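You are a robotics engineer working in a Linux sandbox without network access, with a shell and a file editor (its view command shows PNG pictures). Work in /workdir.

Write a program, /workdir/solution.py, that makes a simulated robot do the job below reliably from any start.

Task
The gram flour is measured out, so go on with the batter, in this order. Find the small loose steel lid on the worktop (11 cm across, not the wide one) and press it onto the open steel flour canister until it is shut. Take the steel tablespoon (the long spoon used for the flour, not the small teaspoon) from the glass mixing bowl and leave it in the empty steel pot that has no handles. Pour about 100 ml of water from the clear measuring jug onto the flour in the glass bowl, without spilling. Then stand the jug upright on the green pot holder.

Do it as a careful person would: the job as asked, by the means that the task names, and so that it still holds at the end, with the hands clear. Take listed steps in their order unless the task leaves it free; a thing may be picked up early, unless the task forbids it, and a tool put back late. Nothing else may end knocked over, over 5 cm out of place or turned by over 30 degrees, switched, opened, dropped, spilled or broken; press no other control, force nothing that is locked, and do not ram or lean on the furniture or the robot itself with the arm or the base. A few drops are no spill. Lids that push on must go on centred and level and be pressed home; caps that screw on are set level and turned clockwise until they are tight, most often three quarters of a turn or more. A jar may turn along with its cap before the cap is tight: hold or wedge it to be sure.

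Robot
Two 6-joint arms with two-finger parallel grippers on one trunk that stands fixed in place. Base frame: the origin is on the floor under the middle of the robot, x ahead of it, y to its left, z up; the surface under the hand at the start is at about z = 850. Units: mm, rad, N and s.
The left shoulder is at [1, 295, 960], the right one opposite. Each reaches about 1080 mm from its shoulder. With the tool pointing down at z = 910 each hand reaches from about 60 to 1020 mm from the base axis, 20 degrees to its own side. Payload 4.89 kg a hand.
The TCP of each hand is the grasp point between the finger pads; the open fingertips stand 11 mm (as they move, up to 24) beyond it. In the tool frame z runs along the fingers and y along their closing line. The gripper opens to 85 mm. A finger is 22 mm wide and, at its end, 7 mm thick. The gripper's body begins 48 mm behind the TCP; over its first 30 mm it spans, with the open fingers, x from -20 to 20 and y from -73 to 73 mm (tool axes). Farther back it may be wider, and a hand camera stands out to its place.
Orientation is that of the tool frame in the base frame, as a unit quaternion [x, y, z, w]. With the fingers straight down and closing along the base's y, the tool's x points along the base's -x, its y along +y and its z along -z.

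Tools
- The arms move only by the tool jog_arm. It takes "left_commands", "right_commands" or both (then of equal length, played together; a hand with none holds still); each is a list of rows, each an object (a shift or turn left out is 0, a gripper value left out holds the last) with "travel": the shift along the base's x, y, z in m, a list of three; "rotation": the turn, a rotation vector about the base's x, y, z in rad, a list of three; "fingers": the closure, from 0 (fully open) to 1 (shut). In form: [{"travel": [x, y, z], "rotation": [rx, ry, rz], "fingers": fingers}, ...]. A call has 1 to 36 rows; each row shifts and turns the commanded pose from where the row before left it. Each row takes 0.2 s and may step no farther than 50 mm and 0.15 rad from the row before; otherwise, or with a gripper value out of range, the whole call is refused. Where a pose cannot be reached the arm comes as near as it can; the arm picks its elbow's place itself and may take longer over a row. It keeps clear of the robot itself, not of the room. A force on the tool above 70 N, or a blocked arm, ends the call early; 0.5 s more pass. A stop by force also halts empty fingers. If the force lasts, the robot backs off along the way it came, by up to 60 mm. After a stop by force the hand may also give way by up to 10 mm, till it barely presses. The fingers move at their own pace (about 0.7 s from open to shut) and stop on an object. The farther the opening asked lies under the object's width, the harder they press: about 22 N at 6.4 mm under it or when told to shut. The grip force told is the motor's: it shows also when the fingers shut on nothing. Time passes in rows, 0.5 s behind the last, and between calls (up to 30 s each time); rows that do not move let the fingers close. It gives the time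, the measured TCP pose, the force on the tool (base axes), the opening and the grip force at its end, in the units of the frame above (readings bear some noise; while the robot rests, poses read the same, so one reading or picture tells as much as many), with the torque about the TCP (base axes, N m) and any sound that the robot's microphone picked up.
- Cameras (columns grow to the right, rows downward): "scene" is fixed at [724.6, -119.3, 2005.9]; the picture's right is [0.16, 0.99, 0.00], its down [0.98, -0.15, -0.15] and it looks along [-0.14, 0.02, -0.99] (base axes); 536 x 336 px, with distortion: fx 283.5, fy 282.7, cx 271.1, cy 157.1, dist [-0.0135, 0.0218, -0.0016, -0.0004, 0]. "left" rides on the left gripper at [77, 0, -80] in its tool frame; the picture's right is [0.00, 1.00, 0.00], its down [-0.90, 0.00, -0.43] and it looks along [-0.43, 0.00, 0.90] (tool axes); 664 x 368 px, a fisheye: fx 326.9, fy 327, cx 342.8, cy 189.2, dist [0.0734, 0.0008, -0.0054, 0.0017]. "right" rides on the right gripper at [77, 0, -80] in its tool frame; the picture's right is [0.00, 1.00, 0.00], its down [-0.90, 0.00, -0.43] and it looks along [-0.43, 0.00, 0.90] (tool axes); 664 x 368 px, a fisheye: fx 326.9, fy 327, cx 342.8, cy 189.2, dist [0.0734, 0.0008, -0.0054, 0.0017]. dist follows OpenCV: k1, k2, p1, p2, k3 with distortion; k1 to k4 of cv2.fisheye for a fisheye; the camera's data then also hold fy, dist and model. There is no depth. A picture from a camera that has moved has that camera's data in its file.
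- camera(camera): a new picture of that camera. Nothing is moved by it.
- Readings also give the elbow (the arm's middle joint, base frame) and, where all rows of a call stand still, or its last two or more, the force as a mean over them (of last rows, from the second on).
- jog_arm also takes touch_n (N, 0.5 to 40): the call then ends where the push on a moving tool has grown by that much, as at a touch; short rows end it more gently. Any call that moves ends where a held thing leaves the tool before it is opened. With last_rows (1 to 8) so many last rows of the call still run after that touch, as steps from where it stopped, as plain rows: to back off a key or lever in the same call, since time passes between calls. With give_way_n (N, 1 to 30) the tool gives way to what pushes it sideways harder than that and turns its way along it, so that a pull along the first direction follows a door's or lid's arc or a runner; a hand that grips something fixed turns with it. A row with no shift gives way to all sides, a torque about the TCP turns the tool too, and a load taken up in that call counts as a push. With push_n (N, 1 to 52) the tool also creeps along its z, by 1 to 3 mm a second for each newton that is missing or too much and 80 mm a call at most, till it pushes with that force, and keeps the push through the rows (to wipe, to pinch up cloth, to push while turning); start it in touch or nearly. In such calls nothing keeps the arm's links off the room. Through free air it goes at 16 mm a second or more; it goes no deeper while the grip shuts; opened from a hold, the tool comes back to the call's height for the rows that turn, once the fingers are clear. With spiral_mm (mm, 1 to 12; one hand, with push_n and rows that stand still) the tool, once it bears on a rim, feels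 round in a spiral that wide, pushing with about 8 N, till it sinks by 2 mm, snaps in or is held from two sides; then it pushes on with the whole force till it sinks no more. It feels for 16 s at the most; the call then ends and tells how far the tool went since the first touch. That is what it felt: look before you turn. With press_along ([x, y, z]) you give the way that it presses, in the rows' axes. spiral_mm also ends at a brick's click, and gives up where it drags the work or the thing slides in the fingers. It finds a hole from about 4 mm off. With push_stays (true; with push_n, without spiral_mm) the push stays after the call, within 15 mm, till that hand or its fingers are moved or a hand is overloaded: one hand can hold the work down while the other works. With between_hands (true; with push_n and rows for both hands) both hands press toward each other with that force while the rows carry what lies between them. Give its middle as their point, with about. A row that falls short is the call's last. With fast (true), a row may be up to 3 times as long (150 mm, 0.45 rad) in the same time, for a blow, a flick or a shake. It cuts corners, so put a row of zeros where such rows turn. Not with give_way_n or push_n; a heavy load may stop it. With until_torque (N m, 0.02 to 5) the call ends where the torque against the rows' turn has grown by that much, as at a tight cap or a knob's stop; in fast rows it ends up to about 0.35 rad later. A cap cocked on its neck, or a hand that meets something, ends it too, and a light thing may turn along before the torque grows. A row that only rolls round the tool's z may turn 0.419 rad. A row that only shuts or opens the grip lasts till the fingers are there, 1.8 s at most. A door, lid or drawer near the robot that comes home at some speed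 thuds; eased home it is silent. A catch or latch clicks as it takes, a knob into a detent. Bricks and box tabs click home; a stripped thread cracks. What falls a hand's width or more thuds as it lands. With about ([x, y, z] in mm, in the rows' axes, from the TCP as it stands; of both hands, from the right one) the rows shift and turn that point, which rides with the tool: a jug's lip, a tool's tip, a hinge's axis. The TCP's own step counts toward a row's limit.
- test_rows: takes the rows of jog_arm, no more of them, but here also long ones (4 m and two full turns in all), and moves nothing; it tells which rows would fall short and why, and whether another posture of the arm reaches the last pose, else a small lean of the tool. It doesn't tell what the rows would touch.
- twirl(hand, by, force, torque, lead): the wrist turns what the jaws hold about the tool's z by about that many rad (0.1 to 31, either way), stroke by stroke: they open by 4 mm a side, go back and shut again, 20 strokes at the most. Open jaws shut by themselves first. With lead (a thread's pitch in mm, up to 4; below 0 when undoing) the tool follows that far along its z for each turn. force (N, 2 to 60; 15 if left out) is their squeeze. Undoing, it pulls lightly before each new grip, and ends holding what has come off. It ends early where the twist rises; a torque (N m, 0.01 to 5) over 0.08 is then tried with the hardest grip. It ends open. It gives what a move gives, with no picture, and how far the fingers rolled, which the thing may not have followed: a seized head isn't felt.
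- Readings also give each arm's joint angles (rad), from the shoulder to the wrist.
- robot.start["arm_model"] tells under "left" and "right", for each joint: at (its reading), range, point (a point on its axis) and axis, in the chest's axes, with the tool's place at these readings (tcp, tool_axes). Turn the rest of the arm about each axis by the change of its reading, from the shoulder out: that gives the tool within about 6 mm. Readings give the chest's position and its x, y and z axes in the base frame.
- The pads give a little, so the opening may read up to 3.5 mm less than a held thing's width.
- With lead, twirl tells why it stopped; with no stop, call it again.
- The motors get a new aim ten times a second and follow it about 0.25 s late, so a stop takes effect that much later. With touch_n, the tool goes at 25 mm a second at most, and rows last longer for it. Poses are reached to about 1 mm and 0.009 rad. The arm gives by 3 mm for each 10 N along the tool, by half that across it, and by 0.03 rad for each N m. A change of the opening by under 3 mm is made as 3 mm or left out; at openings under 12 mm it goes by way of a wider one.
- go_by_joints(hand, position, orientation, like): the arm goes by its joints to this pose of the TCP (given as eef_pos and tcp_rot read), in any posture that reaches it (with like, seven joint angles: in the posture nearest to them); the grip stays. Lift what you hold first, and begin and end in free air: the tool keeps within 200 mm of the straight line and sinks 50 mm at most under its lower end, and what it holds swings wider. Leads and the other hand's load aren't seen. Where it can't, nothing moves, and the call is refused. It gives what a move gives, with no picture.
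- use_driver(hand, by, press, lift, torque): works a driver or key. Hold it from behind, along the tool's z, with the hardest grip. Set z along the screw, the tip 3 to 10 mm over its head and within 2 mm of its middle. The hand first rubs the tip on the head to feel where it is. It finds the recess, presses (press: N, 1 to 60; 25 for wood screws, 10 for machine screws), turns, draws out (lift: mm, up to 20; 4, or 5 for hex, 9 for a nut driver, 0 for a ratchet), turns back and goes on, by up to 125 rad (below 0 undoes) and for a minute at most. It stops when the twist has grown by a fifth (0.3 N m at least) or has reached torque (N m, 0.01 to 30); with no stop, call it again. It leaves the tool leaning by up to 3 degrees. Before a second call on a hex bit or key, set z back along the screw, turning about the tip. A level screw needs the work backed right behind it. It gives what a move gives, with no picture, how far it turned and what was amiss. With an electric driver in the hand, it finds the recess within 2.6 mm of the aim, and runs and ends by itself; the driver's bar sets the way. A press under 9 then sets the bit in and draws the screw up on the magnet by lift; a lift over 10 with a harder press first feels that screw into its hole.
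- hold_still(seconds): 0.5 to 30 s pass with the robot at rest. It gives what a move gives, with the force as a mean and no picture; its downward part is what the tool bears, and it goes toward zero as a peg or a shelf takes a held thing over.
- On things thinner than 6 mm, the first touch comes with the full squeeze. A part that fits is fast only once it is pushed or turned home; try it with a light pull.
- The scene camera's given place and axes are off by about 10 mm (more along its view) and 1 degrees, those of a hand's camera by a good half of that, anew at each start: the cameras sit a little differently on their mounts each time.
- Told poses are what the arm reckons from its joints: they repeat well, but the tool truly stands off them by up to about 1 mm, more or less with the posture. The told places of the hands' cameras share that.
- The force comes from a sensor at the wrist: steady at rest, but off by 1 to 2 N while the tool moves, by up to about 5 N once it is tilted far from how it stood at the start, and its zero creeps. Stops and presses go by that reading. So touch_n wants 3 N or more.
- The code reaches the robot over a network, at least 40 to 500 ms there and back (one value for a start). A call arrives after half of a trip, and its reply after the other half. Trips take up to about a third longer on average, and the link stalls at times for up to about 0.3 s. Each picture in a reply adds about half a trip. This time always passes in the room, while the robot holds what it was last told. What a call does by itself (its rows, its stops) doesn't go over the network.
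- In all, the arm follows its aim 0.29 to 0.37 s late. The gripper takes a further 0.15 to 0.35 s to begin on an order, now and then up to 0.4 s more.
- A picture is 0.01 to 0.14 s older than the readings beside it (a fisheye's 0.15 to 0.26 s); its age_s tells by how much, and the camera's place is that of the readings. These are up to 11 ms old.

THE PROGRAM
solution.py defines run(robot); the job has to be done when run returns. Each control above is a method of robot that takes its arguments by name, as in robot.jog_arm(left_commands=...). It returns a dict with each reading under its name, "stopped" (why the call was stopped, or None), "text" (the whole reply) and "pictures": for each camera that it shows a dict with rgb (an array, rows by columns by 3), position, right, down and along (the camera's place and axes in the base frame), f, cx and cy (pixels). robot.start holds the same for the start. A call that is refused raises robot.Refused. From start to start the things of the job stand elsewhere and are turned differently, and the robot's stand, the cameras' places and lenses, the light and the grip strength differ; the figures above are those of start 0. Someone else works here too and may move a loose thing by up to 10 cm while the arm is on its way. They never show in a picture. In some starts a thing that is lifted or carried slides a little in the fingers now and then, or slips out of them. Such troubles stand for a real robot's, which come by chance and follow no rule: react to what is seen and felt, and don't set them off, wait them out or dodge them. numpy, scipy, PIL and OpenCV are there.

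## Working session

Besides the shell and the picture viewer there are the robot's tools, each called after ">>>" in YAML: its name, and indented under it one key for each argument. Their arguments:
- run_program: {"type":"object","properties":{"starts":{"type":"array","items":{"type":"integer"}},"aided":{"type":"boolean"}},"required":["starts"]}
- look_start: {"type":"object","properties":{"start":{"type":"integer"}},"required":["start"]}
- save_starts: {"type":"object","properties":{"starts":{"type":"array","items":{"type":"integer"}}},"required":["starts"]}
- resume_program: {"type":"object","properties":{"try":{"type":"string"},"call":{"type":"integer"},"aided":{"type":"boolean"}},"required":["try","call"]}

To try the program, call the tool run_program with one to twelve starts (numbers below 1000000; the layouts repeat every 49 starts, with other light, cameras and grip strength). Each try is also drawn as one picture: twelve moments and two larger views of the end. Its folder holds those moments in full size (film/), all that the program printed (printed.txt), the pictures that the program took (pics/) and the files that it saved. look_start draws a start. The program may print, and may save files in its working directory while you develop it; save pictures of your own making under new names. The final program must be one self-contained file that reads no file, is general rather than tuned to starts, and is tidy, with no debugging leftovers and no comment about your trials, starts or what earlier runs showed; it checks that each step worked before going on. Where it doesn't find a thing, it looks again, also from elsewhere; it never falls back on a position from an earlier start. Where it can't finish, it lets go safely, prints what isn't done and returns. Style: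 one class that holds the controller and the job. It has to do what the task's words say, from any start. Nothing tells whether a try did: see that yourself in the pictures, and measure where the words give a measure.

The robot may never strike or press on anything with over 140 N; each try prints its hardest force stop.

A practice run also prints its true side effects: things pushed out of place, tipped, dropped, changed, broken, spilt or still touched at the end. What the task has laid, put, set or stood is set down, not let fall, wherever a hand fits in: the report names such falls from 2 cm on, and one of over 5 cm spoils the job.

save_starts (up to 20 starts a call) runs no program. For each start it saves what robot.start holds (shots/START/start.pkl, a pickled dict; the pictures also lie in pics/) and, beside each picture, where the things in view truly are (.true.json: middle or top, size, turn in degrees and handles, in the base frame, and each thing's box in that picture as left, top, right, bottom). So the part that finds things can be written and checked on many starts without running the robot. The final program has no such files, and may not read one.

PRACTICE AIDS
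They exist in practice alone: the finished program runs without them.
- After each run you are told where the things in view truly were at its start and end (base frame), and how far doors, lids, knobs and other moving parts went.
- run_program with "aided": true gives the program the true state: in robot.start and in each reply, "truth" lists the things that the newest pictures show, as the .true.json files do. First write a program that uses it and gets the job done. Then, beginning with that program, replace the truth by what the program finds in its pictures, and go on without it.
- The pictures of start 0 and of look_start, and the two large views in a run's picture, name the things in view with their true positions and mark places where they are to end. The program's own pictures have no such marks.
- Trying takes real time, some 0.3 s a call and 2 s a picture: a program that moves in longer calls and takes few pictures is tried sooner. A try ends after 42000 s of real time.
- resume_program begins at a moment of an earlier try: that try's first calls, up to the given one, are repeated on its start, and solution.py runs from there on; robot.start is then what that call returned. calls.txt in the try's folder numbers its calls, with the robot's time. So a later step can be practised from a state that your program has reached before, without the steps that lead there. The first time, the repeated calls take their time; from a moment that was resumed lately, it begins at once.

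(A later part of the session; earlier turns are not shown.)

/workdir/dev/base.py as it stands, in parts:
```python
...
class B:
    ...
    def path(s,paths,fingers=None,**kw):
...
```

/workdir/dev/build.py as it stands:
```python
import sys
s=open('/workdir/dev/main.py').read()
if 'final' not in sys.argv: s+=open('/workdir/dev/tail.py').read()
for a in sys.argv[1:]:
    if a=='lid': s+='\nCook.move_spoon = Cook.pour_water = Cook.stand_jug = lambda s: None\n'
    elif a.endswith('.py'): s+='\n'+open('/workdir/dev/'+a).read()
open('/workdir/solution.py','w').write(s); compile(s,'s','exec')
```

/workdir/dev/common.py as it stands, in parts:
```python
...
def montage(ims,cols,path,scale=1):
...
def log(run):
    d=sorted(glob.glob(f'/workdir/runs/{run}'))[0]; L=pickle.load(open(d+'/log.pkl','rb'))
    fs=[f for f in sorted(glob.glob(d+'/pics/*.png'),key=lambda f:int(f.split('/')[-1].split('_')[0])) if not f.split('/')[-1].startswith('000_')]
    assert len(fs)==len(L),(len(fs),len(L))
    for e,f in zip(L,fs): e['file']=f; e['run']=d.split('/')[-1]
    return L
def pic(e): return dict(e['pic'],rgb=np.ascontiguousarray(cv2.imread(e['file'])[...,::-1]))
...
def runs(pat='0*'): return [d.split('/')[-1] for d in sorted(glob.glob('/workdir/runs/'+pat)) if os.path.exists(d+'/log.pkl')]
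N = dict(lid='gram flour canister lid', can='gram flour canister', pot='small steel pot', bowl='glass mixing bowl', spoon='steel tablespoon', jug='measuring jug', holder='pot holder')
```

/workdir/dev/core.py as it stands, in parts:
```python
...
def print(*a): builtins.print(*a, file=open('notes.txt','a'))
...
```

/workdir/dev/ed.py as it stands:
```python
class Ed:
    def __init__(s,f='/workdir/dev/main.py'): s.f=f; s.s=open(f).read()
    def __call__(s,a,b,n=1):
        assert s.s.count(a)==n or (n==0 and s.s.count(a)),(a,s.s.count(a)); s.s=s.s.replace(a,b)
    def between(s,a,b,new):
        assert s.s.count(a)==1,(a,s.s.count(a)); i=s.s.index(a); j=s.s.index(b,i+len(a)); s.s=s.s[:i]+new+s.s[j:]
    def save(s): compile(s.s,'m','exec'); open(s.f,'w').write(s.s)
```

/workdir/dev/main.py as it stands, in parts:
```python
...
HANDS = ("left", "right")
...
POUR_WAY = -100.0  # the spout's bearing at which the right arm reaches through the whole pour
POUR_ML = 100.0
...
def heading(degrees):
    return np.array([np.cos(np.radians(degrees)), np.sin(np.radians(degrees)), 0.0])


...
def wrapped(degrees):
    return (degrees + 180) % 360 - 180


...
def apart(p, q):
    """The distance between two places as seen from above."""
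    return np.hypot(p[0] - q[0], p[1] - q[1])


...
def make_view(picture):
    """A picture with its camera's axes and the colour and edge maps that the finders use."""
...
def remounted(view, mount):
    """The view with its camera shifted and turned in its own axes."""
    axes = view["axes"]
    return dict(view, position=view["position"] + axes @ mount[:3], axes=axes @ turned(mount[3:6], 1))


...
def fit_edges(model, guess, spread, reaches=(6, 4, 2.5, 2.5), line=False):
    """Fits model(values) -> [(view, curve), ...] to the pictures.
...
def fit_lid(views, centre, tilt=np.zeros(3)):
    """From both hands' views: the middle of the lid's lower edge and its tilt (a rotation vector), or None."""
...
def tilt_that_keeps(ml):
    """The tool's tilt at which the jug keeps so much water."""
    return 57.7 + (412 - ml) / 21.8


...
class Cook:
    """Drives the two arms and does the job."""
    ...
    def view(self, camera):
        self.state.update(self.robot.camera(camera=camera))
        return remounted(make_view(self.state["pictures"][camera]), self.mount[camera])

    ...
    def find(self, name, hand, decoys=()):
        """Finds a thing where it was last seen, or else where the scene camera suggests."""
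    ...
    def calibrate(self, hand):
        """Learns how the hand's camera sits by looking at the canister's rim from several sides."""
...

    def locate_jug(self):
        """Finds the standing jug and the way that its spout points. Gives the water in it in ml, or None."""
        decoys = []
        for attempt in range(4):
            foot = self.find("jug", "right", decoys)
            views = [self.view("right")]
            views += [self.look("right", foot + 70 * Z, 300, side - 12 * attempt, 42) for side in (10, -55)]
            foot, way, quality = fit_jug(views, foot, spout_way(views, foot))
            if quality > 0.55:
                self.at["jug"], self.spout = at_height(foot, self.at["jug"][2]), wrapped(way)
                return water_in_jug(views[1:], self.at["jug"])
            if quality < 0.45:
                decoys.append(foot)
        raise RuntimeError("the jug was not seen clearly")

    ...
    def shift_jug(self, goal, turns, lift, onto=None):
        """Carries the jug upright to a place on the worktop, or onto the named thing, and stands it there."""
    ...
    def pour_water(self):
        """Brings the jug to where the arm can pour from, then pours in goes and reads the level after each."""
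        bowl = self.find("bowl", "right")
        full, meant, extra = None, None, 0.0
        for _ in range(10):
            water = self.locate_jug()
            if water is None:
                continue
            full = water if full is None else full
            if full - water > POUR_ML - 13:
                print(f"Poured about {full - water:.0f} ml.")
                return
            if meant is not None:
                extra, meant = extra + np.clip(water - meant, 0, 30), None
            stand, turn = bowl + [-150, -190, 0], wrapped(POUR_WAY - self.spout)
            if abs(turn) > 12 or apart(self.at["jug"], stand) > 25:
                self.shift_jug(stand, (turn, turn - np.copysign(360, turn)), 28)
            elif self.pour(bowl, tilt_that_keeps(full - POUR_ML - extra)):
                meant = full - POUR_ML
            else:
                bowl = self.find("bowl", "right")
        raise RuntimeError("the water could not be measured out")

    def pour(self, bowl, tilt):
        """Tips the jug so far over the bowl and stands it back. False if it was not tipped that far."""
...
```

View /workdir/viz/a.png

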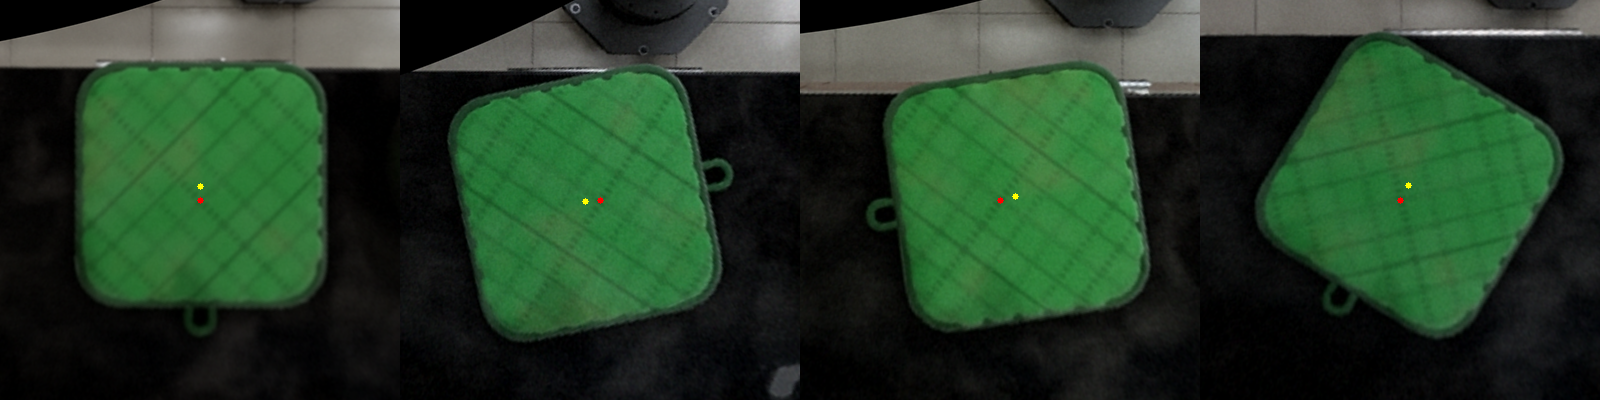

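```bash
cd /workdir/dev; nproc; cat > w1.py <<'EOF'
import sys; sys.path.insert(0,'/workdir/dev')
from common import *
import main as m, pickle
from multiprocessing import Pool
cv2.setNumThreads(1)
def cases():
    C=[]
    for r in runs('03[02456789]*'):
        try: L=log(r)
        except AssertionError: continue
        for i in range(len(L)-1):
            a,b=L[i],L[i+1]
            if (a['cam'],b['cam'])!=('left','right') or a['tag']!=b['tag'] or N['lid'] not in b['truth']: continue
            if abs(a['read']['time_s']-b['read']['time_s'])>3: continue
            if not any(k in a['tag'] for k in ('take_lid','aim_lid')): continue
            if 'find' in a['tag']: continue
            C.append((a,b))
    return C
def variants(views,centre,table):
    return [m.fit_lid(views,centre), m.fit_lid(views,centre,None) if table else m.fit_lid(views,centre)] if False else [m.fit_lid(views,centre)]
def one(c):
    a,b=c; views=[m.remounted(m.make_view(pic(e)),e['mount']) for e in (a,b)]
    t=b['truth'][N['lid']]; T=np.array(t['centre'])-[0,0,9]
    table=a['lid'] is None; centre=a['at']['lid'] if table else a['lid'][0]
    ax=m.heading(a['sides']['right']); B=np.array([ax,np.cross(m.Z,ax),m.Z])
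    r=FIT(views,centre,table)
    return a['run'],a['file'].split('/')[-1],'table' if table else a['tag'].split('/')[-1],t['tilt'],None if r is None else np.r_[B@(r[0]-T),(B@r[1])[[1,0]],(B@(r[0]-centre))[[0,2]]]
FIT=lambda v,c,table: m.fit_lid(v,c)
if len(sys.argv)>1: FIT=eval(sys.argv[1])
if __name__=='__main__':
    C=cases(); R=Pool().map(one,C,8)
    for kind in ('table','take_lid','aim_lid'):
        S=[r for r in R if r[2]==kind]; E=np.array([r[4] for r in S if r[4] is not None])
        print(kind,len(S),'none',len(S)-len(E),'mean',E.mean(0),'sd',E.std(0))
        for r in S:
            if r[4] is None or np.abs(r[4][:2]).max()>3.2 or abs(np.hypot(*r[4][3:5])-r[3])>2: print('   ',*r)
EOF
time python3 w1.py
```

```text
2
table 163 none 5 mean [ 0.78 -0.2   1.66 -0.56  0.15  0.42  1.66] sd [2.19 1.78 1.14 2.24 1.39 1.96 1.14]
    030_start11 052_left.png table 0 [ 3.88  1.04  3.28 -3.43  1.71  2.1   3.28]
    030_start22 050_left.png table 0 [ 0.84 -0.05  2.74 -2.61 -0.18  1.75  2.74]
    030_start30 050_left.png table 0 [ 0.72 -0.06  1.74 -2.72  1.4   2.07  1.74]
    030_start32 050_left.png table 0 [ 0.02  1.74  1.31 -1.85  1.95  1.7   1.31]
    030_start36 050_left.png table 0 [ 1.5  -0.13  2.45 -3.55  0.17  2.44  2.45]
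    030_start37 050_left.png table 0 [ 2.69 -1.39  3.83 -4.86  0.66  2.36  3.83]
    030_start37 056_left.png table 0 [ 2.88  2.7   2.03 -3.02  3.54  2.55  2.03]
    030_start44 050_left.png table 0 [ 1.69 -1.    3.46 -3.09 -0.83  2.08  3.46]
    030_start45 051_left.png table 0 [ 1.28 -0.92  3.5  -2.49 -1.94  1.35  3.5 ]
    030_start46 050_left.png table 0 [ 3.56  0.04  3.19 -3.56 -1.41  2.36  3.19]
    030_start46 056_left.png table 0 [ 4.83  3.02  0.55 -2.9   3.12  3.63  0.55]
    030_start48 050_left.png table 0 [ 3.59 -0.93  3.39 -4.11  0.21  1.51  3.39]
    030_start48 056_left.png table 0 [ 3.58 -2.71  1.96 -2.72 -1.07  1.51  1.96]
    030_start48 130_left.png table 0 [ 3.94  0.26  3.69 -4.16  2.37  1.74  3.69]
    030_start48 136_left.png table 0 [ 5.83 -3.81  1.59 -3.97 -1.82  3.64  1.59]
    030_start9 050_left.png table 0 [-2.32 -2.67  3.73  3.48 -2.27 -2.61  3.73]
    032_start21 051_left.png table 0 [ 2.69 -0.95  3.31 -4.2   0.96  2.27  3.31]
    032_start21 197_left.png table 0 [ 2.38 -0.83  3.08 -3.8   1.62  1.94  3.08]
    032_start27 051_left.png table 0 [ 1.89  1.37  0.58 -3.35  1.48  3.07  0.58]
    032_start27 131_left.png table 0 [ 1.83  1.6   0.37 -3.97  1.74  3.55  0.37]
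    032_start27 220_left.png table 0 [ 2.08  1.71  0.05 -4.58  1.3   3.8   0.05]
    032_start27 303_left.png table 0 [ 1.35  2.41  1.12 -2.31  2.45  2.41  1.12]
    032_start27 384_left.png table 0 [ 1.1   2.45  1.07 -2.64  2.24  2.71  1.07]
    032_start34 050_left.png table 0 [ 1.69  0.66  2.1  -3.17  0.03  2.74  2.1 ]
    032_start36 050_left.png table 0 [ 1.74  0.04  2.71 -3.85  0.72  2.54  2.71]
    032_start36 129_left.png table 0 [ 0.19  0.54  2.7  -2.39  2.45  1.9   2.7 ]
    032_start36 216_left.png table 0 [ 0.41  0.96  3.   -1.67  1.26  1.35  3.  ]
    032_start48 050_left.png table 0 [ 4.   -1.09  3.37 -4.88 -0.73  2.08  3.37]
    032_start48 056_left.png table 0 [ 3.97 -0.12  1.79 -2.49  1.63  2.05  1.79]
    032_start48 218_left.png table 1 None
    032_start48 247_left.png table 1 None
    032_start48 275_left.png table 1 None
    032_start48 303_left.png table 1 None
    032_start9 050_left.png table 0 [-2.18 -3.33  4.47  3.73 -2.52 -2.3   4.47]
    032_start9 132_left.png table 0 [-2.46 -2.92  3.97  3.61 -1.75 -2.44  3.97]
    032_start9 219_left.png table 0 [-2.21 -2.82  4.05  3.86 -2.54 -2.78  4.05]
    032_start9 303_left.png table 0 [-2.06 -2.68  3.64  3.96 -2.23 -2.71  3.64]
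    032_start9 385_left.png table 0 [-3.   -3.16  4.09  4.47 -2.23 -2.99  4.09]
    034_start107 050_left.png table 0 [-0.73 -1.15  2.51  2.36 -1.08 -1.29  2.51]
    034_start107 131_left.png table 0 [-1.11 -1.77  2.86  2.76 -1.34 -1.52  2.86]
    034_start107 261_left.png table 0 [-0.96 -1.12  2.75  2.47 -1.42 -1.57  2.75]
    034_start146 050_left.png table 0 [ 1.19 -0.18  2.27 -2.75  0.25  1.65  2.27]
    034_start146 173_left.png table 0 [ 1.47 -0.09  1.97 -2.03  0.87  1.53  1.97]
    034_start146 234_left.png table 0 [ 1.5  -0.02  2.25 -2.73  0.99  1.84  2.25]
    034_start146 306_left.png table 0 [ 1.99  0.18  2.72 -3.62  0.42  2.25  2.72]
    034_start58 051_left.png table 0 [-2.22 -2.39  5.23  4.52 -2.44 -3.93  5.23]
    034_start58 125_left.png table 0 [-1.93 -3.01  4.91  3.97 -2.66 -3.13  4.91]
    034_start58 189_left.png table 0 [-2.07 -3.23  4.96  4.69 -2.67 -4.15  4.96]
    034_start58 278_left.png table 0 [-1.87 -2.73  4.79  4.1  -1.93 -3.23  4.79]
    034_start58 338_left.png table 0 [-2.36 -2.6   4.83  4.75 -1.74 -3.69  4.83]
    035_start139 205_left.png table 0 [ 6.09  3.05  1.6  -3.54  3.52  3.7   1.6 ]
    035_start156 054_left.png table 0 [-4.59  1.11  1.26  3.61  2.58 -2.89  1.26]
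    035_start205 054_left.png table 0 [-3.92 -0.08  0.58  3.49 -1.44 -2.64  0.58]
    035_start48 054_left.png table 0 [ 5.02 -3.41  1.76 -3.46 -1.75  3.11  1.76]
    035_start48 225_left.png table 0 [ 4.85 -2.51  1.8  -3.21 -1.19  2.91  1.8 ]
    036_start114 055_left.png table 0 [ 5.87  4.1   0.67 -3.25  2.55  4.13  0.67]
    036_start114 353_left.png table 0 [ 4.9   3.65  0.83 -2.92  2.7   3.6   0.83]
    036_start114 537_left.png table 0 [ 5.22  4.76  0.82 -3.18  3.6   4.29  0.82]
    036_start116 333_left.png table 0 [ 4.51 -1.32  1.3  -3.06 -1.08  2.56  1.3 ]
    036_start138 055_left.png table 0 [ 3.85 -2.92  1.19 -3.68 -1.34  3.67  1.19]
    036_start138 199_left.png table 0 [ 3.32 -3.32  1.26 -3.28 -1.7   3.38  1.26]
    036_start138 334_left.png table 0 [ 3.14 -3.35  1.03 -3.39 -1.59  3.46  1.03]
    036_start138 424_left.png table 0 [ 2.84  1.22  1.88 -3.1   3.82  2.89  1.88]
    037_start114 055_left.png table 0 [ 5.81  3.98  0.66 -3.33  2.48  4.27  0.66]
    037_start138 055_left.png table 0 [ 3.79 -2.78  1.11 -3.84 -1.17  3.55  1.11]
    037_start48 054_left.png table 0 [ 4.47 -3.15  1.83 -3.1  -1.47  2.61  1.83]
    037_start48 226_left.png table 0 None
    038_start339 055_left.png table 0 [ 5.27  4.26  0.97 -3.5   2.83  3.98  0.97]
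    038_start61 055_left.png table 0 [ 5.42  3.57  2.13 -4.13  3.71  3.82  2.13]
    038_start61 080_left.png table 0 [ 5.3   3.62  2.04 -4.05  3.65  3.46  2.04]
    038_start61 128_left.png table 0 [ 6.07  3.56  2.24 -4.37  3.5   4.39  2.24]
    038_start61 151_left.png table 0 [ 5.28  2.48  1.84 -3.83  2.44  3.64  1.84]
take_lid 111 none 0 mean [ 0.12 -0.18  0.72  0.18  0.01 -0.5   1.16] sd [1.36 0.86 0.59 0.6  0.29 1.34 0.56]
    034_start146 325_left.png take_lid 1 [-4.44  1.01  1.07  1.7  -0.04 -4.97  2.07]
aim_lid 346 none 5 mean [ 0.16 -0.1   0.69 -0.64  0.11 -0.73  1.06] sd [1.08 1.06 0.52 1.22 0.49 1.19 1.03]
    032_start34 145_left.png aim_lid 4 None
    032_start36 104_left.png aim_lid 3 [ 0.63 -3.56  0.1  -3.88 -1.82 -0.23  0.1 ]
    032_start36 301_left.png aim_lid 9 None
    032_start48 077_left.png aim_lid 3 [ 2.88 -0.15  1.72  0.62  0.63  2.22  2.72]
    032_start48 184_left.png aim_lid 5 None
    034_start107 168_left.png aim_lid 4 [-1.32  0.41  0.54 -1.57  0.48 -2.15  1.54]
    034_start146 210_left.png aim_lid 3 None
    034_start146 282_left.png aim_lid 3 None
    035_start205 228_left.png aim_lid 3 [-1.95  1.96  0.87 -0.7   0.05 -2.94  1.87]
    035_start205 247_left.png aim_lid 3 [-1.6   1.88  0.32 -0.95 -0.16 -2.75  0.32]
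    036_start134 295_left.png aim_lid 1 [ 3.32 -1.01  0.66 -0.52 -0.39  2.18  3.66]
    036_start138 395_left.png aim_lid 1 [ 1.79  1.83  1.31 -2.8   3.15  1.85  2.31]
real	2m11.275s
user	4m13.866s
sys	0m4.117s
```

```bash
cd /workdir/dev; cat > /tmp/e.py <<'EOF'
import sys; sys.path.insert(0,'/workdir/dev')
from ed import Ed
rep=Ed()
rep('''def fit_lid(views, centre, tilt=np.zeros(3)):
    """From both hands' views: the middle of the lid's lower edge and its tilt (a rotation vector), or None."""''',
'''def fit_lid(views, centre, tilt=np.zeros(3), doubt=2.0):
    """From both hands' views: the middle of the lid's lower edge and its tilt (a rotation vector), or None.

    The doubt is how far the tilt may be off, in degrees."""''')
rep('''[5 * heading(side) for side in range(0, 360, 60)]''','''[2.5 * doubt * heading(side) for side in range(0, 360, 60)]''')
rep('''    values, quality = fit_edges(outline, max(guesses, key=lambda guess: guess[0])[1], (2, 2, 2, 2, 2, 1), (3, 2.5, 2.5))
''','''    best = max(guesses, key=lambda guess: guess[0])[1]
    values, quality = fit_edges(outline, best, (2, 2, 2, doubt, doubt, 1), (3, 2.5, 2.5))
''')
rep('''seen = fit_lid([self.view(hand) for hand in HANDS], lid)''','''seen = fit_lid([self.view(hand) for hand in HANDS], lid, doubt=0.1)''')
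rep.save()
EOF
python3 /tmp/e.py; sed -i "s/C=cases(); R=/C=[c for c in cases() if len(sys.argv)<3 or c[0]['lid'] is None]; R=/; s/for kind in ('table','take_lid','aim_lid'):/for kind in ('table','take_lid','aim_lid')[:1 if len(sys.argv)>2 else 3]:/" w1.py; time python3 w1.py "lambda v,c,table: m.fit_lid(v,c,doubt=0.1 if table else 2)" table
```

```text
table 163 none 4 mean [ 0.25 -0.3   1.61 -0.05 -0.   -0.12  1.61] sd [0.9  1.08 1.11 0.16 0.17 0.72 1.11]
    032_start48 218_left.png table 1 None
    032_start48 247_left.png table 1 None
    032_start48 275_left.png table 1 None
    032_start48 303_left.png table 1 None
real	0m35.894s
user	1m7.551s
sys	0m1.649s
```

```bash
cd /workdir/dev; cat > /tmp/e.py <<'EOF'
import sys; sys.path.insert(0,'/workdir/dev')
from ed import Ed
rep=Ed()
rep('''if seen is None or np.linalg.norm(seen[0] - lid) > 5:''','''if seen is None or apart(seen[0], lid) > 5:''')
rep.save()
EOF
python3 /tmp/e.py
cat > x8.py <<'EOF'
def close_canister(self):
    self.calibrate("right"); self.find("pot", "right")
Cook.close_canister = close_canister
Cook.move_spoon = Cook.stand_jug = lambda s: None
_tipping, _candidates = tipping, candidates
def tipping(grip, bowl, tilt): return _tipping(grip, bowl + [-90, -150, 50], tilt)
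def candidates(views, name, centre, half, cell, count):
    return [(9, centre)] if (name, half) == ("bowl", 120) else _candidates(views, name, centre, half, cell, count)
EOF
python3 build.py x8.py
```

```text
(no output)
```

>>> run_program:
  starts: [378,350,339,303]
  aided: true

```text
start 378: the program ran to its end; ended at 257 s after 141 calls; force stops 0; side effects: spilled 92 ml or g; something was spilt; picture: runs/039_start378/film.png
truly, at the start (base frame, mm): gram flour canister middle [373.0, 116.0, 912.0], turned 6.0 degrees; steel tablespoon middle [918.0, -117.0, 905.0], turned -152.0 degrees; small steel pot middle [464.0, -99.0, 894.0], turned 129.0 degrees; measuring jug middle [724.0, -311.0, 922.0], turned -3.0 degrees; glass mixing bowl middle [952.0, -81.0, 890.0], turned -90.0 degrees; pot holder middle [409.0, -348.0, 856.0], turned -171.0 degrees; gram flour canister lid middle [490.0, 310.0, 859.0], turned -90.0 degrees; ladle middle [650.0, -50.0, 894.0], turned -86.0 degrees; big burner knob middle [606.0, -590.0, 906.0], turned to 0.0 degrees (shut 0.0, open 170.0); steel kadai pan middle [795.0, -590.0, 1036.0], turned -65.0 degrees
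truly, at the end (base frame, mm): gram flour canister middle [373.0, 116.0, 912.0], turned 6.0 degrees; steel tablespoon middle [918.0, -117.0, 905.0], turned -152.0 degrees; small steel pot middle [464.0, -99.0, 894.0], turned 129.0 degrees; measuring jug middle [802.0, -255.0, 922.0], turned 78.0 degrees; glass mixing bowl middle [952.0, -81.0, 890.0], turned -90.0 degrees; pot holder middle [409.0, -348.0, 856.0], turned -171.0 degrees
truly, parts that move: big burner knob turns from 0 (shut) to 170 (open) degrees: 0 at the start, 0 to 0 on the way, 0 at the end
Stopped: the jug was not found. Not done: pour 100 ml of water onto the flour; stand the jug on the pot holder.

start 350: the program ran to its end; ended at 176 s after 95 calls; force stops 0; side effects: spilled 98 ml or g; something was spilt; picture: runs/039_start350/film.png
truly, at the start (base frame, mm): gram flour canister middle [501.0, 120.0, 912.0], turned -179.0 degrees; steel tablespoon middle [918.0, -117.0, 905.0], turned -152.0 degrees; small steel pot middle [439.0, -60.0, 894.0], turned -21.0 degrees; measuring jug middle [765.0, -265.0, 922.0], turned -125.0 degrees; glass mixing bowl middle [952.0, -81.0, 890.0], turned -90.0 degrees; pot holder middle [508.0, -346.0, 856.0], turned -114.0 degrees; gram flour canister lid middle [490.0, 310.0, 859.0], turned -90.0 degrees; ladle middle [650.0, -50.0, 894.0], turned -86.0 degrees; spice box lid middle [695.0, 360.0, 857.0], turned -90.0 degrees; chopped onion bowl middle [750.0, 150.0, 868.0], turned -90.0 degrees; chopped green chilli bowl middle [745.0, 55.0, 868.0], turned -90.0 degrees; teaspoon middle [500.0, 500.0, 857.0], turned -90.0 degrees; big burner knob middle [606.0, -590.0, 906.0], turned to 0.0 degrees (shut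 0.0, open 170.0); steel kadai pan middle [795.0, -590.0, 1036.0], turned -65.0 degrees; kitchen scale tare button middle [632.0, 550.0, 869.0], slid to -0.0 (shut 0.0, open 2.0); coriander powder cup middle [872.0, 313.0, 868.0], turned -90.0 degrees
truly, at the end (base frame, mm): gram flour canister middle [501.0, 120.0, 912.0], turned -179.0 degrees; steel tablespoon middle [918.0, -117.0, 905.0], turned -152.0 degrees; small steel pot middle [439.0, -60.0, 894.0], turned -21.0 degrees; measuring jug middle [804.0, -259.0, 922.0], turned 76.0 degrees; glass mixing bowl middle [952.0, -81.0, 890.0], turned -90.0 degrees; pot holder middle [508.0, -346.0, 856.0], turned -114.0 degrees
truly, parts that move: big burner knob turns from 0 (shut) to 170 (open) degrees: 0 at the start, 0 to 0 on the way, 0 at the end; kitchen scale tare button slides from 0 (shut) to 2 (open) mm: -0 at the start, -0 to -0 on the way, -0 at the end
Poured about 101 ml.

start 339: the program ran to its end; ended at 522 s after 264 calls; force stops 0; side effects: spilled 107 ml or g; something was spilt; picture: runs/039_start339/film.png
truly, at the start (base frame, mm): gram flour canister middle [414.0, 106.0, 912.0], turned 163.0 degrees; steel tablespoon middle [868.0, -117.0, 905.0], turned -152.0 degrees; small steel pot middle [361.0, -79.0, 894.0], turned -170.0 degrees; measuring jug middle [716.0, -300.0, 922.0], turned -170.0 degrees; glass mixing bowl middle [902.0, -81.0, 890.0], turned -90.0 degrees; pot holder middle [372.0, -350.0, 856.0], turned 174.0 degrees; ladle middle [600.0, -50.0, 894.0], turned -86.0 degrees
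truly, at the end (base frame, mm): gram flour canister middle [414.0, 106.0, 912.0], turned 163.0 degrees; steel tablespoon middle [868.0, -117.0, 905.0], turned -152.0 degrees; small steel pot middle [361.0, -79.0, 894.0], turned -170.0 degrees; measuring jug middle [752.0, -257.0, 922.0], turned 79.0 degrees; glass mixing bowl middle [902.0, -81.0, 890.0], turned -90.0 degrees; pot holder middle [372.0, -350.0, 856.0], turned 174.0 degrees
truly, parts that move: big burner knob turns from 0 (shut) to 170 (open) degrees: 0 at the start, 0 to 0 on the way, 0 at the end; pot cupboard drawer slides from 0 (shut) to 575 (open) mm: 0 at the start, 0 to 0 on the way, 0 at the end
Stopped: the water could not be measured out. Not done: pour 100 ml of water onto the flour; stand the jug on the pot holder.

start 303: the program ran to its end; ended at 335 s after 204 calls; force stops 0; side effects: spilled 90 ml or g; something was spilt; picture: runs/039_start303/film.png
truly, at the start (base frame, mm): gram flour canister middle [543.0, 161.0, 912.0], turned 148.0 degrees; steel tablespoon middle [968.0, -117.0, 905.0], turned -152.0 degrees; small steel pot middle [498.0, -53.0, 894.0], turned -37.0 degrees; measuring jug middle [855.0, -286.0, 922.0], turned 178.0 degrees; glass mixing bowl middle [1002.0, -81.0, 890.0], turned -90.0 degrees; pot holder middle [505.0, -359.0, 856.0], turned -177.0 degrees
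truly, at the end (base frame, mm): gram flour canister middle [543.0, 161.0, 912.0], turned 148.0 degrees; steel tablespoon middle [968.0, -117.0, 905.0], turned -152.0 degrees; small steel pot middle [498.0, -53.0, 894.0], turned -37.0 degrees; measuring jug middle [852.0, -257.0, 922.0], turned 80.0 degrees; glass mixing bowl middle [1002.0, -81.0, 890.0], turned -90.0 degrees; pot holder middle [505.0, -359.0, 856.0], turned -177.0 degrees
truly, parts that move: kitchen scale tare button slides from 0 (shut) to 2 (open) mm: -0 at the start, -0 to -0 on the way, -0 at the end; big burner knob turns from 0 (shut) to 170 (open) degrees: 0 at the start, 0 to 0 on the way, 0 at the end; pot cupboard drawer slides from 0 (shut) to 575 (open) mm: 0 at the start, 0 to 0 on the way, 0 at the end
Stopped: the water could not be measured out. Not done: pour 100 ml of water onto the flour; stand the jug on the pot holder.
```

```bash
cd /workdir/dev; for s in 339 303 378; do sed -n '/> pour /,$p' ../runs/039_start$s/notes.txt | cut -c1-120 | head -9; done; cat > /tmp/v.py <<'EOF'
import sys; sys.path.insert(0,'/workdir/dev')
from common import *
ims=[]
for r in ('039_start339','039_start303','039_start378'):
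    L=log(r); i=max(k for k,e in enumerate(L) if 'pour/' in e['tag'] or e['tag'].endswith('/pour'))
    ims+=[pic(L[i+1])['rgb'],pic(L[i+4])['rgb']]
montage(ims,2,'/workdir/viz/a.png')
EOF
python3 /tmp/v.py
```

```text
  172 > pour #23 ([902.7 -81.3 850. ] 61.60) = True T[752, -257, 922] y79 t0 w32.1 
  175   spot #24 (jug) = None T[752, -257, 922] y79 t0  
  178   spot #25 (jug) = None T[752, -257, 922] y79 t0  
  182   spot #26 (jug) = [800.7 100.6 850. ] T[752, -257, 922] y79 t0  
  185   spot #27 (jug) = None T[752, -257, 922] y79 t0  
  189   spot #28 (jug) = None T[752, -257, 922] y79 t0  
  193   spot #29 (jug) = [805.8  52.3 850. ] T[752, -257, 922] y79 t0  
  196   spot #30 (jug) = None T[752, -257, 922] y79 t0  
  201 > survey #31 (420) = None   
  155 > pour #23 ([1000.6  -80.1  850. ] 60.49) = True T[852, -257, 922] y80 t0 w32.5 
  157   spot #24 (jug) = [ 851.2 -270.5  850. ] T[852, -257, 922] y80 t0  
  159   spot #25 (jug) = [ 850.9 -270.5  850. ] T[852, -257, 922] y80 t0  
  166   fit_jug #28  = ([ 851.4 -270.2  849. ] 259.13 0.69) T[852, -257, 922] y80 t0  
  166   water_in_jug #28  = None   
  169   spot #29 (jug) = [ 850.9 -270.5  850. ] T[852, -257, 922] y80 t0  
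  171   spot #30 (jug) = None T[852, -257, 922] y80 t0  
  173   spot #31 (jug) = None T[852, -257, 922] y80 t0  
  177   spot #32 (jug) = None T[852, -257, 922] y80 t0  
  151 > pour #23 ([951.  -81.1 850. ] 59.73) = True T[802, -255, 922] y78 t0 w32.6 
  153   spot #24 (jug) = None T[802, -255, 922] y78 t0  
  156   spot #25 (jug) = None T[802, -255, 922] y78 t0  
  160   spot #26 (jug) = None T[802, -255, 922] y78 t0  
  163   spot #27 (jug) = None T[802, -255, 922] y78 t0  
  167   spot #28 (jug) = [ 436.1 -140.3  850. ] T[802, -255, 922] y78 t0  
  170   spot #29 (jug) = [ 441.8 -123.9  850. ] T[802, -255, 922] y78 t0  
  172   spot #30 (jug) = [ 441.  -112.8  850. ] T[802, -255, 922] y78 t0  
  174   spot #31 (jug) = [ 444.1 -119.7  850. ] T[802, -255, 922] y78 t0  
```

View /workdir/viz/a.png

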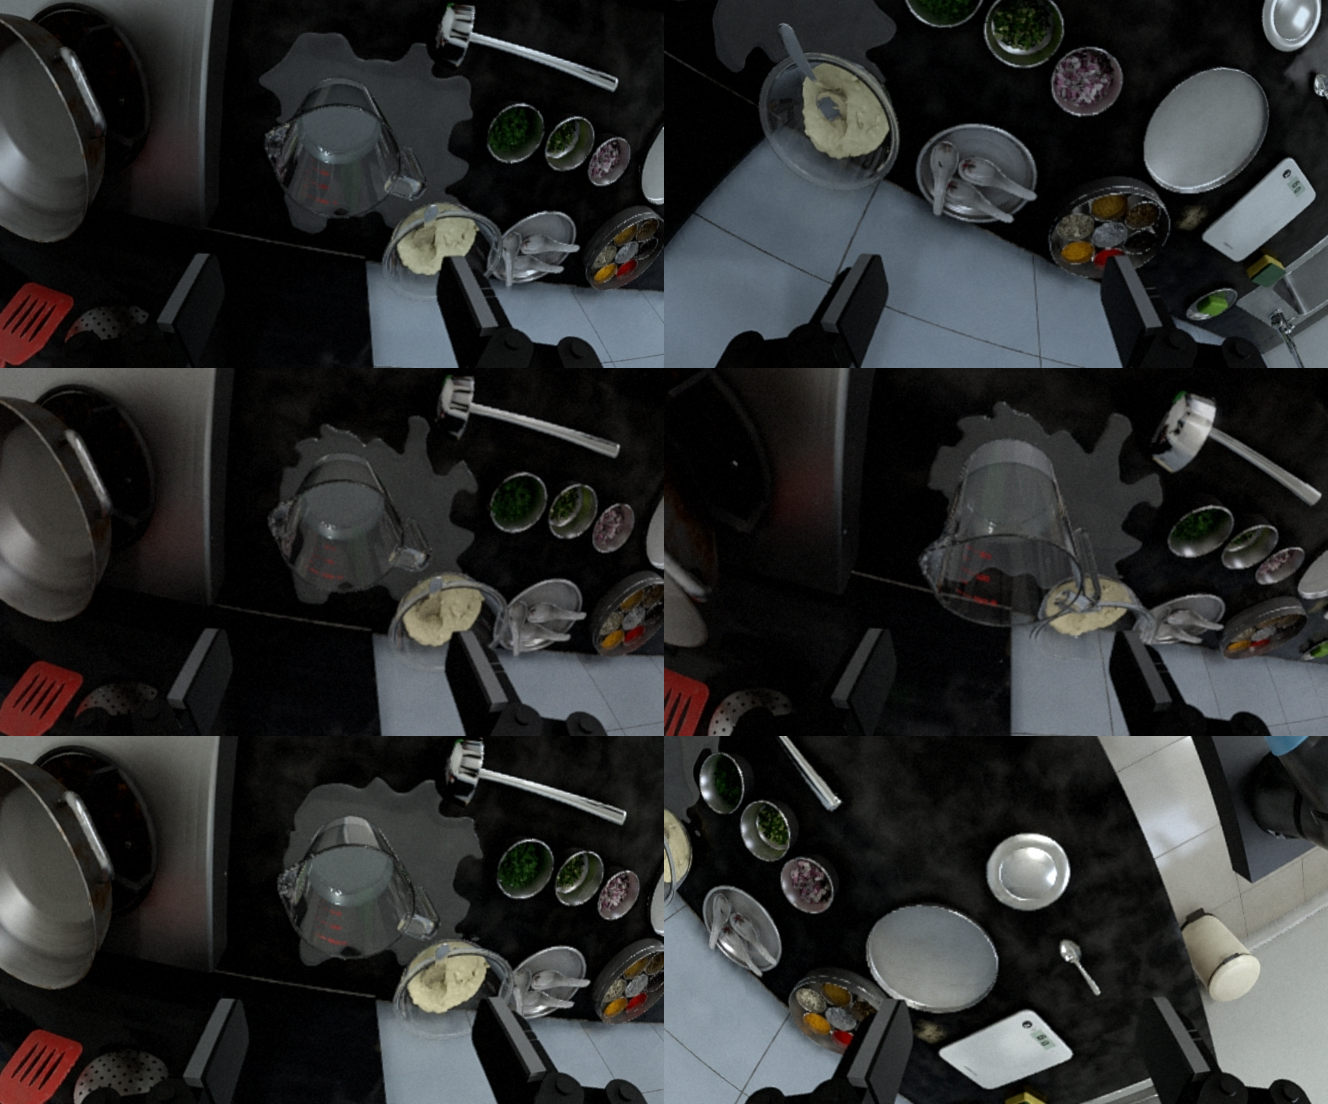

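```bash
cd /workdir/dev; cat > /tmp/e.py <<'EOF'
import sys; sys.path.insert(0,'/workdir/dev')
from ed import Ed
rep=Ed()
rep('''    def locate_jug(self):
        """Finds the standing jug and the way that its spout points. Gives the water in it in ml, or None."""''',
'''    def locate_jug(self, aside=0.0):
        """Finds the standing jug and the way that its spout points. Gives the water in it in ml, or None."""''')
rep('''300, side - 12 * attempt, 42) for side in (10, -55)]''','''300, side + aside - 12 * attempt, 42) for side in (10, -55)]''')
rep.between('''        full, meant, extra = None, None, 0.0''','''        raise RuntimeError("the water could not be measured out")''',
'''        full, meant, extra, unclear = None, None, 0.0, 0
        for _ in range(12):
            water = self.locate_jug(18 * (unclear % 4))
            unclear = unclear + 1 if water is None else 0
            if unclear > 2:
                water = meant  # the tilt of a whole pour is a measure too
            if water is not None:
                full = water if full is None else full
                if full - water > POUR_ML - 13:
                    print(f"Poured about {full - water:.0f} ml.")
                    return
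                if meant is not None:
                    extra, meant = extra + np.clip(water - meant, 0, 30), None
            stand, turn = bowl + [-150, -190, 0], wrapped(POUR_WAY - self.spout)
            if abs(turn) > 12 or apart(self.at["jug"], stand) > 25:
                self.shift_jug(stand, (turn, turn - np.copysign(360, turn)), 28)
            elif water is not None:
                if self.pour(bowl, tilt_that_keeps(full - POUR_ML - extra)):
                    meant = full - POUR_ML
                else:
                    bowl = self.find("bowl", "right")
''')
rep.save()
EOF
python3 /tmp/e.py; python3 build.py; cd ..
echo "spoon steps:"; grep -h "> take_spoon" runs/0*/notes.txt | awk '{print ($6=="None")?"None":"ok"}' | sort | uniq -c; grep -h "> lay_spoon" runs/0*/notes.txt | awk '{print $6}' | sort | uniq -c
grep -E "> (take_spoon|lay_spoon) .*= (None|False)" runs/0*/notes.txt | cut -c1-150; echo; grep -E "STOP.*spoon" runs/0*/notes.txt | cut -c1-170; echo; grep -E "MOVED" runs/0*/notes.txt | grep -v "MOVED gram" | cut -c1-150 | head -30
```

```text
spoon steps:
     60 ok
     60 True


runs/020_start11/notes.txt:MOVED 82.1 gram flour canister [447.0, 227.0, 912.0] [450.0, 219.0, 912.0] -88.0 -88.0 0
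runs/020_start11/notes.txt:MOVED 88.9 gram flour canister lid [490.0, 360.0, 859.0] [484.0, 357.0, 859.0] -90.0 -90.0 0
runs/020_start11/notes.txt:MOVED 219.2 small steel pot [462.0, 27.0, 894.0] [457.0, 29.0, 894.0] 17.0 17.0 0
runs/020_start12/notes.txt:MOVED 66.8 gram flour canister lid [440.0, 310.0, 859.0] [442.0, 304.0, 859.0] -90.0 -90.0 0
runs/020_start14/notes.txt:MOVED 78.2 gram flour canister lid [540.0, 310.0, 859.0] [540.0, 304.0, 859.0] -90.0 -90.0 0
runs/020_start15/notes.txt:MOVED 77.2 gram flour canister lid [540.0, 310.0, 859.0] [534.0, 308.0, 859.0] -90.0 -90.0 0
runs/020_start16/notes.txt:MOVED 70.6 gram flour canister lid [540.0, 310.0, 859.0] [542.0, 304.0, 859.0] -90.0 -91.0 0
runs/020_start16/notes.txt:MOVED 92.7 teaspoon [550.0, 500.0, 857.0] [548.0, 512.0, 857.0] -90.0 -94.0 18
runs/020_start16/notes.txt:MOVED 92.7 spice box lid [745.0, 360.0, 857.0] [749.0, 360.0, 857.0] -90.0 -90.0 0
runs/020_start17/notes.txt:MOVED 71.8 gram flour canister lid [440.0, 310.0, 859.0] [445.0, 305.0, 859.0] -90.0 -89.0 0
runs/020_start17/notes.txt:MOVED 106.9 small steel pot [386.0, -76.0, 894.0] [458.0, -71.0, 894.0] -7.0 -7.0 0
runs/020_start18/notes.txt:MOVED 73.2 gram flour canister lid [440.0, 360.0, 859.0] [435.0, 356.0, 859.0] -90.0 -90.0 0
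runs/020_start5/notes.txt:MOVED 88.3 gram flour canister lid [490.0, 310.0, 859.0] [486.0, 305.0, 859.0] -90.0 -90.0 0
runs/020_start5/notes.txt:MOVED 140.9 small steel pot [480.0, -60.0, 894.0] [515.0, -58.0, 894.0] -90.0 -90.0 0
runs/020_start5/notes.txt:MOVED 142.4 small steel pot [515.0, -58.0, 894.0] [533.0, -56.0, 894.0] -90.0 -90.0 0
runs/020_start6/notes.txt:MOVED 77.4 gram flour canister lid [440.0, 310.0, 859.0] [434.0, 308.0, 859.0] -90.0 -90.0 0
runs/020_start6/notes.txt:MOVED 113.2 gram flour canister [422.0, 172.0, 912.0] [419.0, 171.0, 913.0] 6.0 6.0 0
runs/020_start7/notes.txt:MOVED 82.1 gram flour canister lid [490.0, 310.0, 859.0] [485.0, 305.0, 859.0] -90.0 -90.0 0
runs/020_start8/notes.txt:MOVED 80.5 gram flour canister lid [540.0, 310.0, 859.0] [543.0, 304.0, 859.0] -90.0 -90.0 0
runs/020_start8/notes.txt:MOVED 116.3 gram flour canister [464.0, 168.0, 912.0] [464.0, 165.0, 913.0] -19.0 -20.0 0
runs/020_start9/notes.txt:MOVED 70.8 gram flour canister lid [540.0, 310.0, 859.0] [535.0, 308.0, 859.0] -90.0 -90.0 0
runs/020_start9/notes.txt:MOVED 102.5 gram flour canister [543.0, 161.0, 912.0] [540.0, 159.0, 913.0] 148.0 148.0 0
runs/029_start36/notes.txt:  339 MOVED glass mixing bowl [1003.0, -31.0, 890.0] [1006.0, -28.0, 890.0]
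runs/029_start36/notes.txt:  349 MOVED used soup spoon [1029.0, 133.0, 869.0] [1017.0, 114.0, 869.0]
runs/029_start36/notes.txt:  351 MOVED chopped onion bowl [800.0, 200.0, 868.0] [797.0, 202.0, 868.0]
runs/032_start48/notes.txt:  361 MOVED small steel pot [392.0, -103.0, 894.0] [390.0, -107.0, 894.0]
runs/039_start350/notes.txt:  133 MOVED steel kadai pan [795.0, -590.0, 1036.0] [799.0, -594.0, 1036.0]
```

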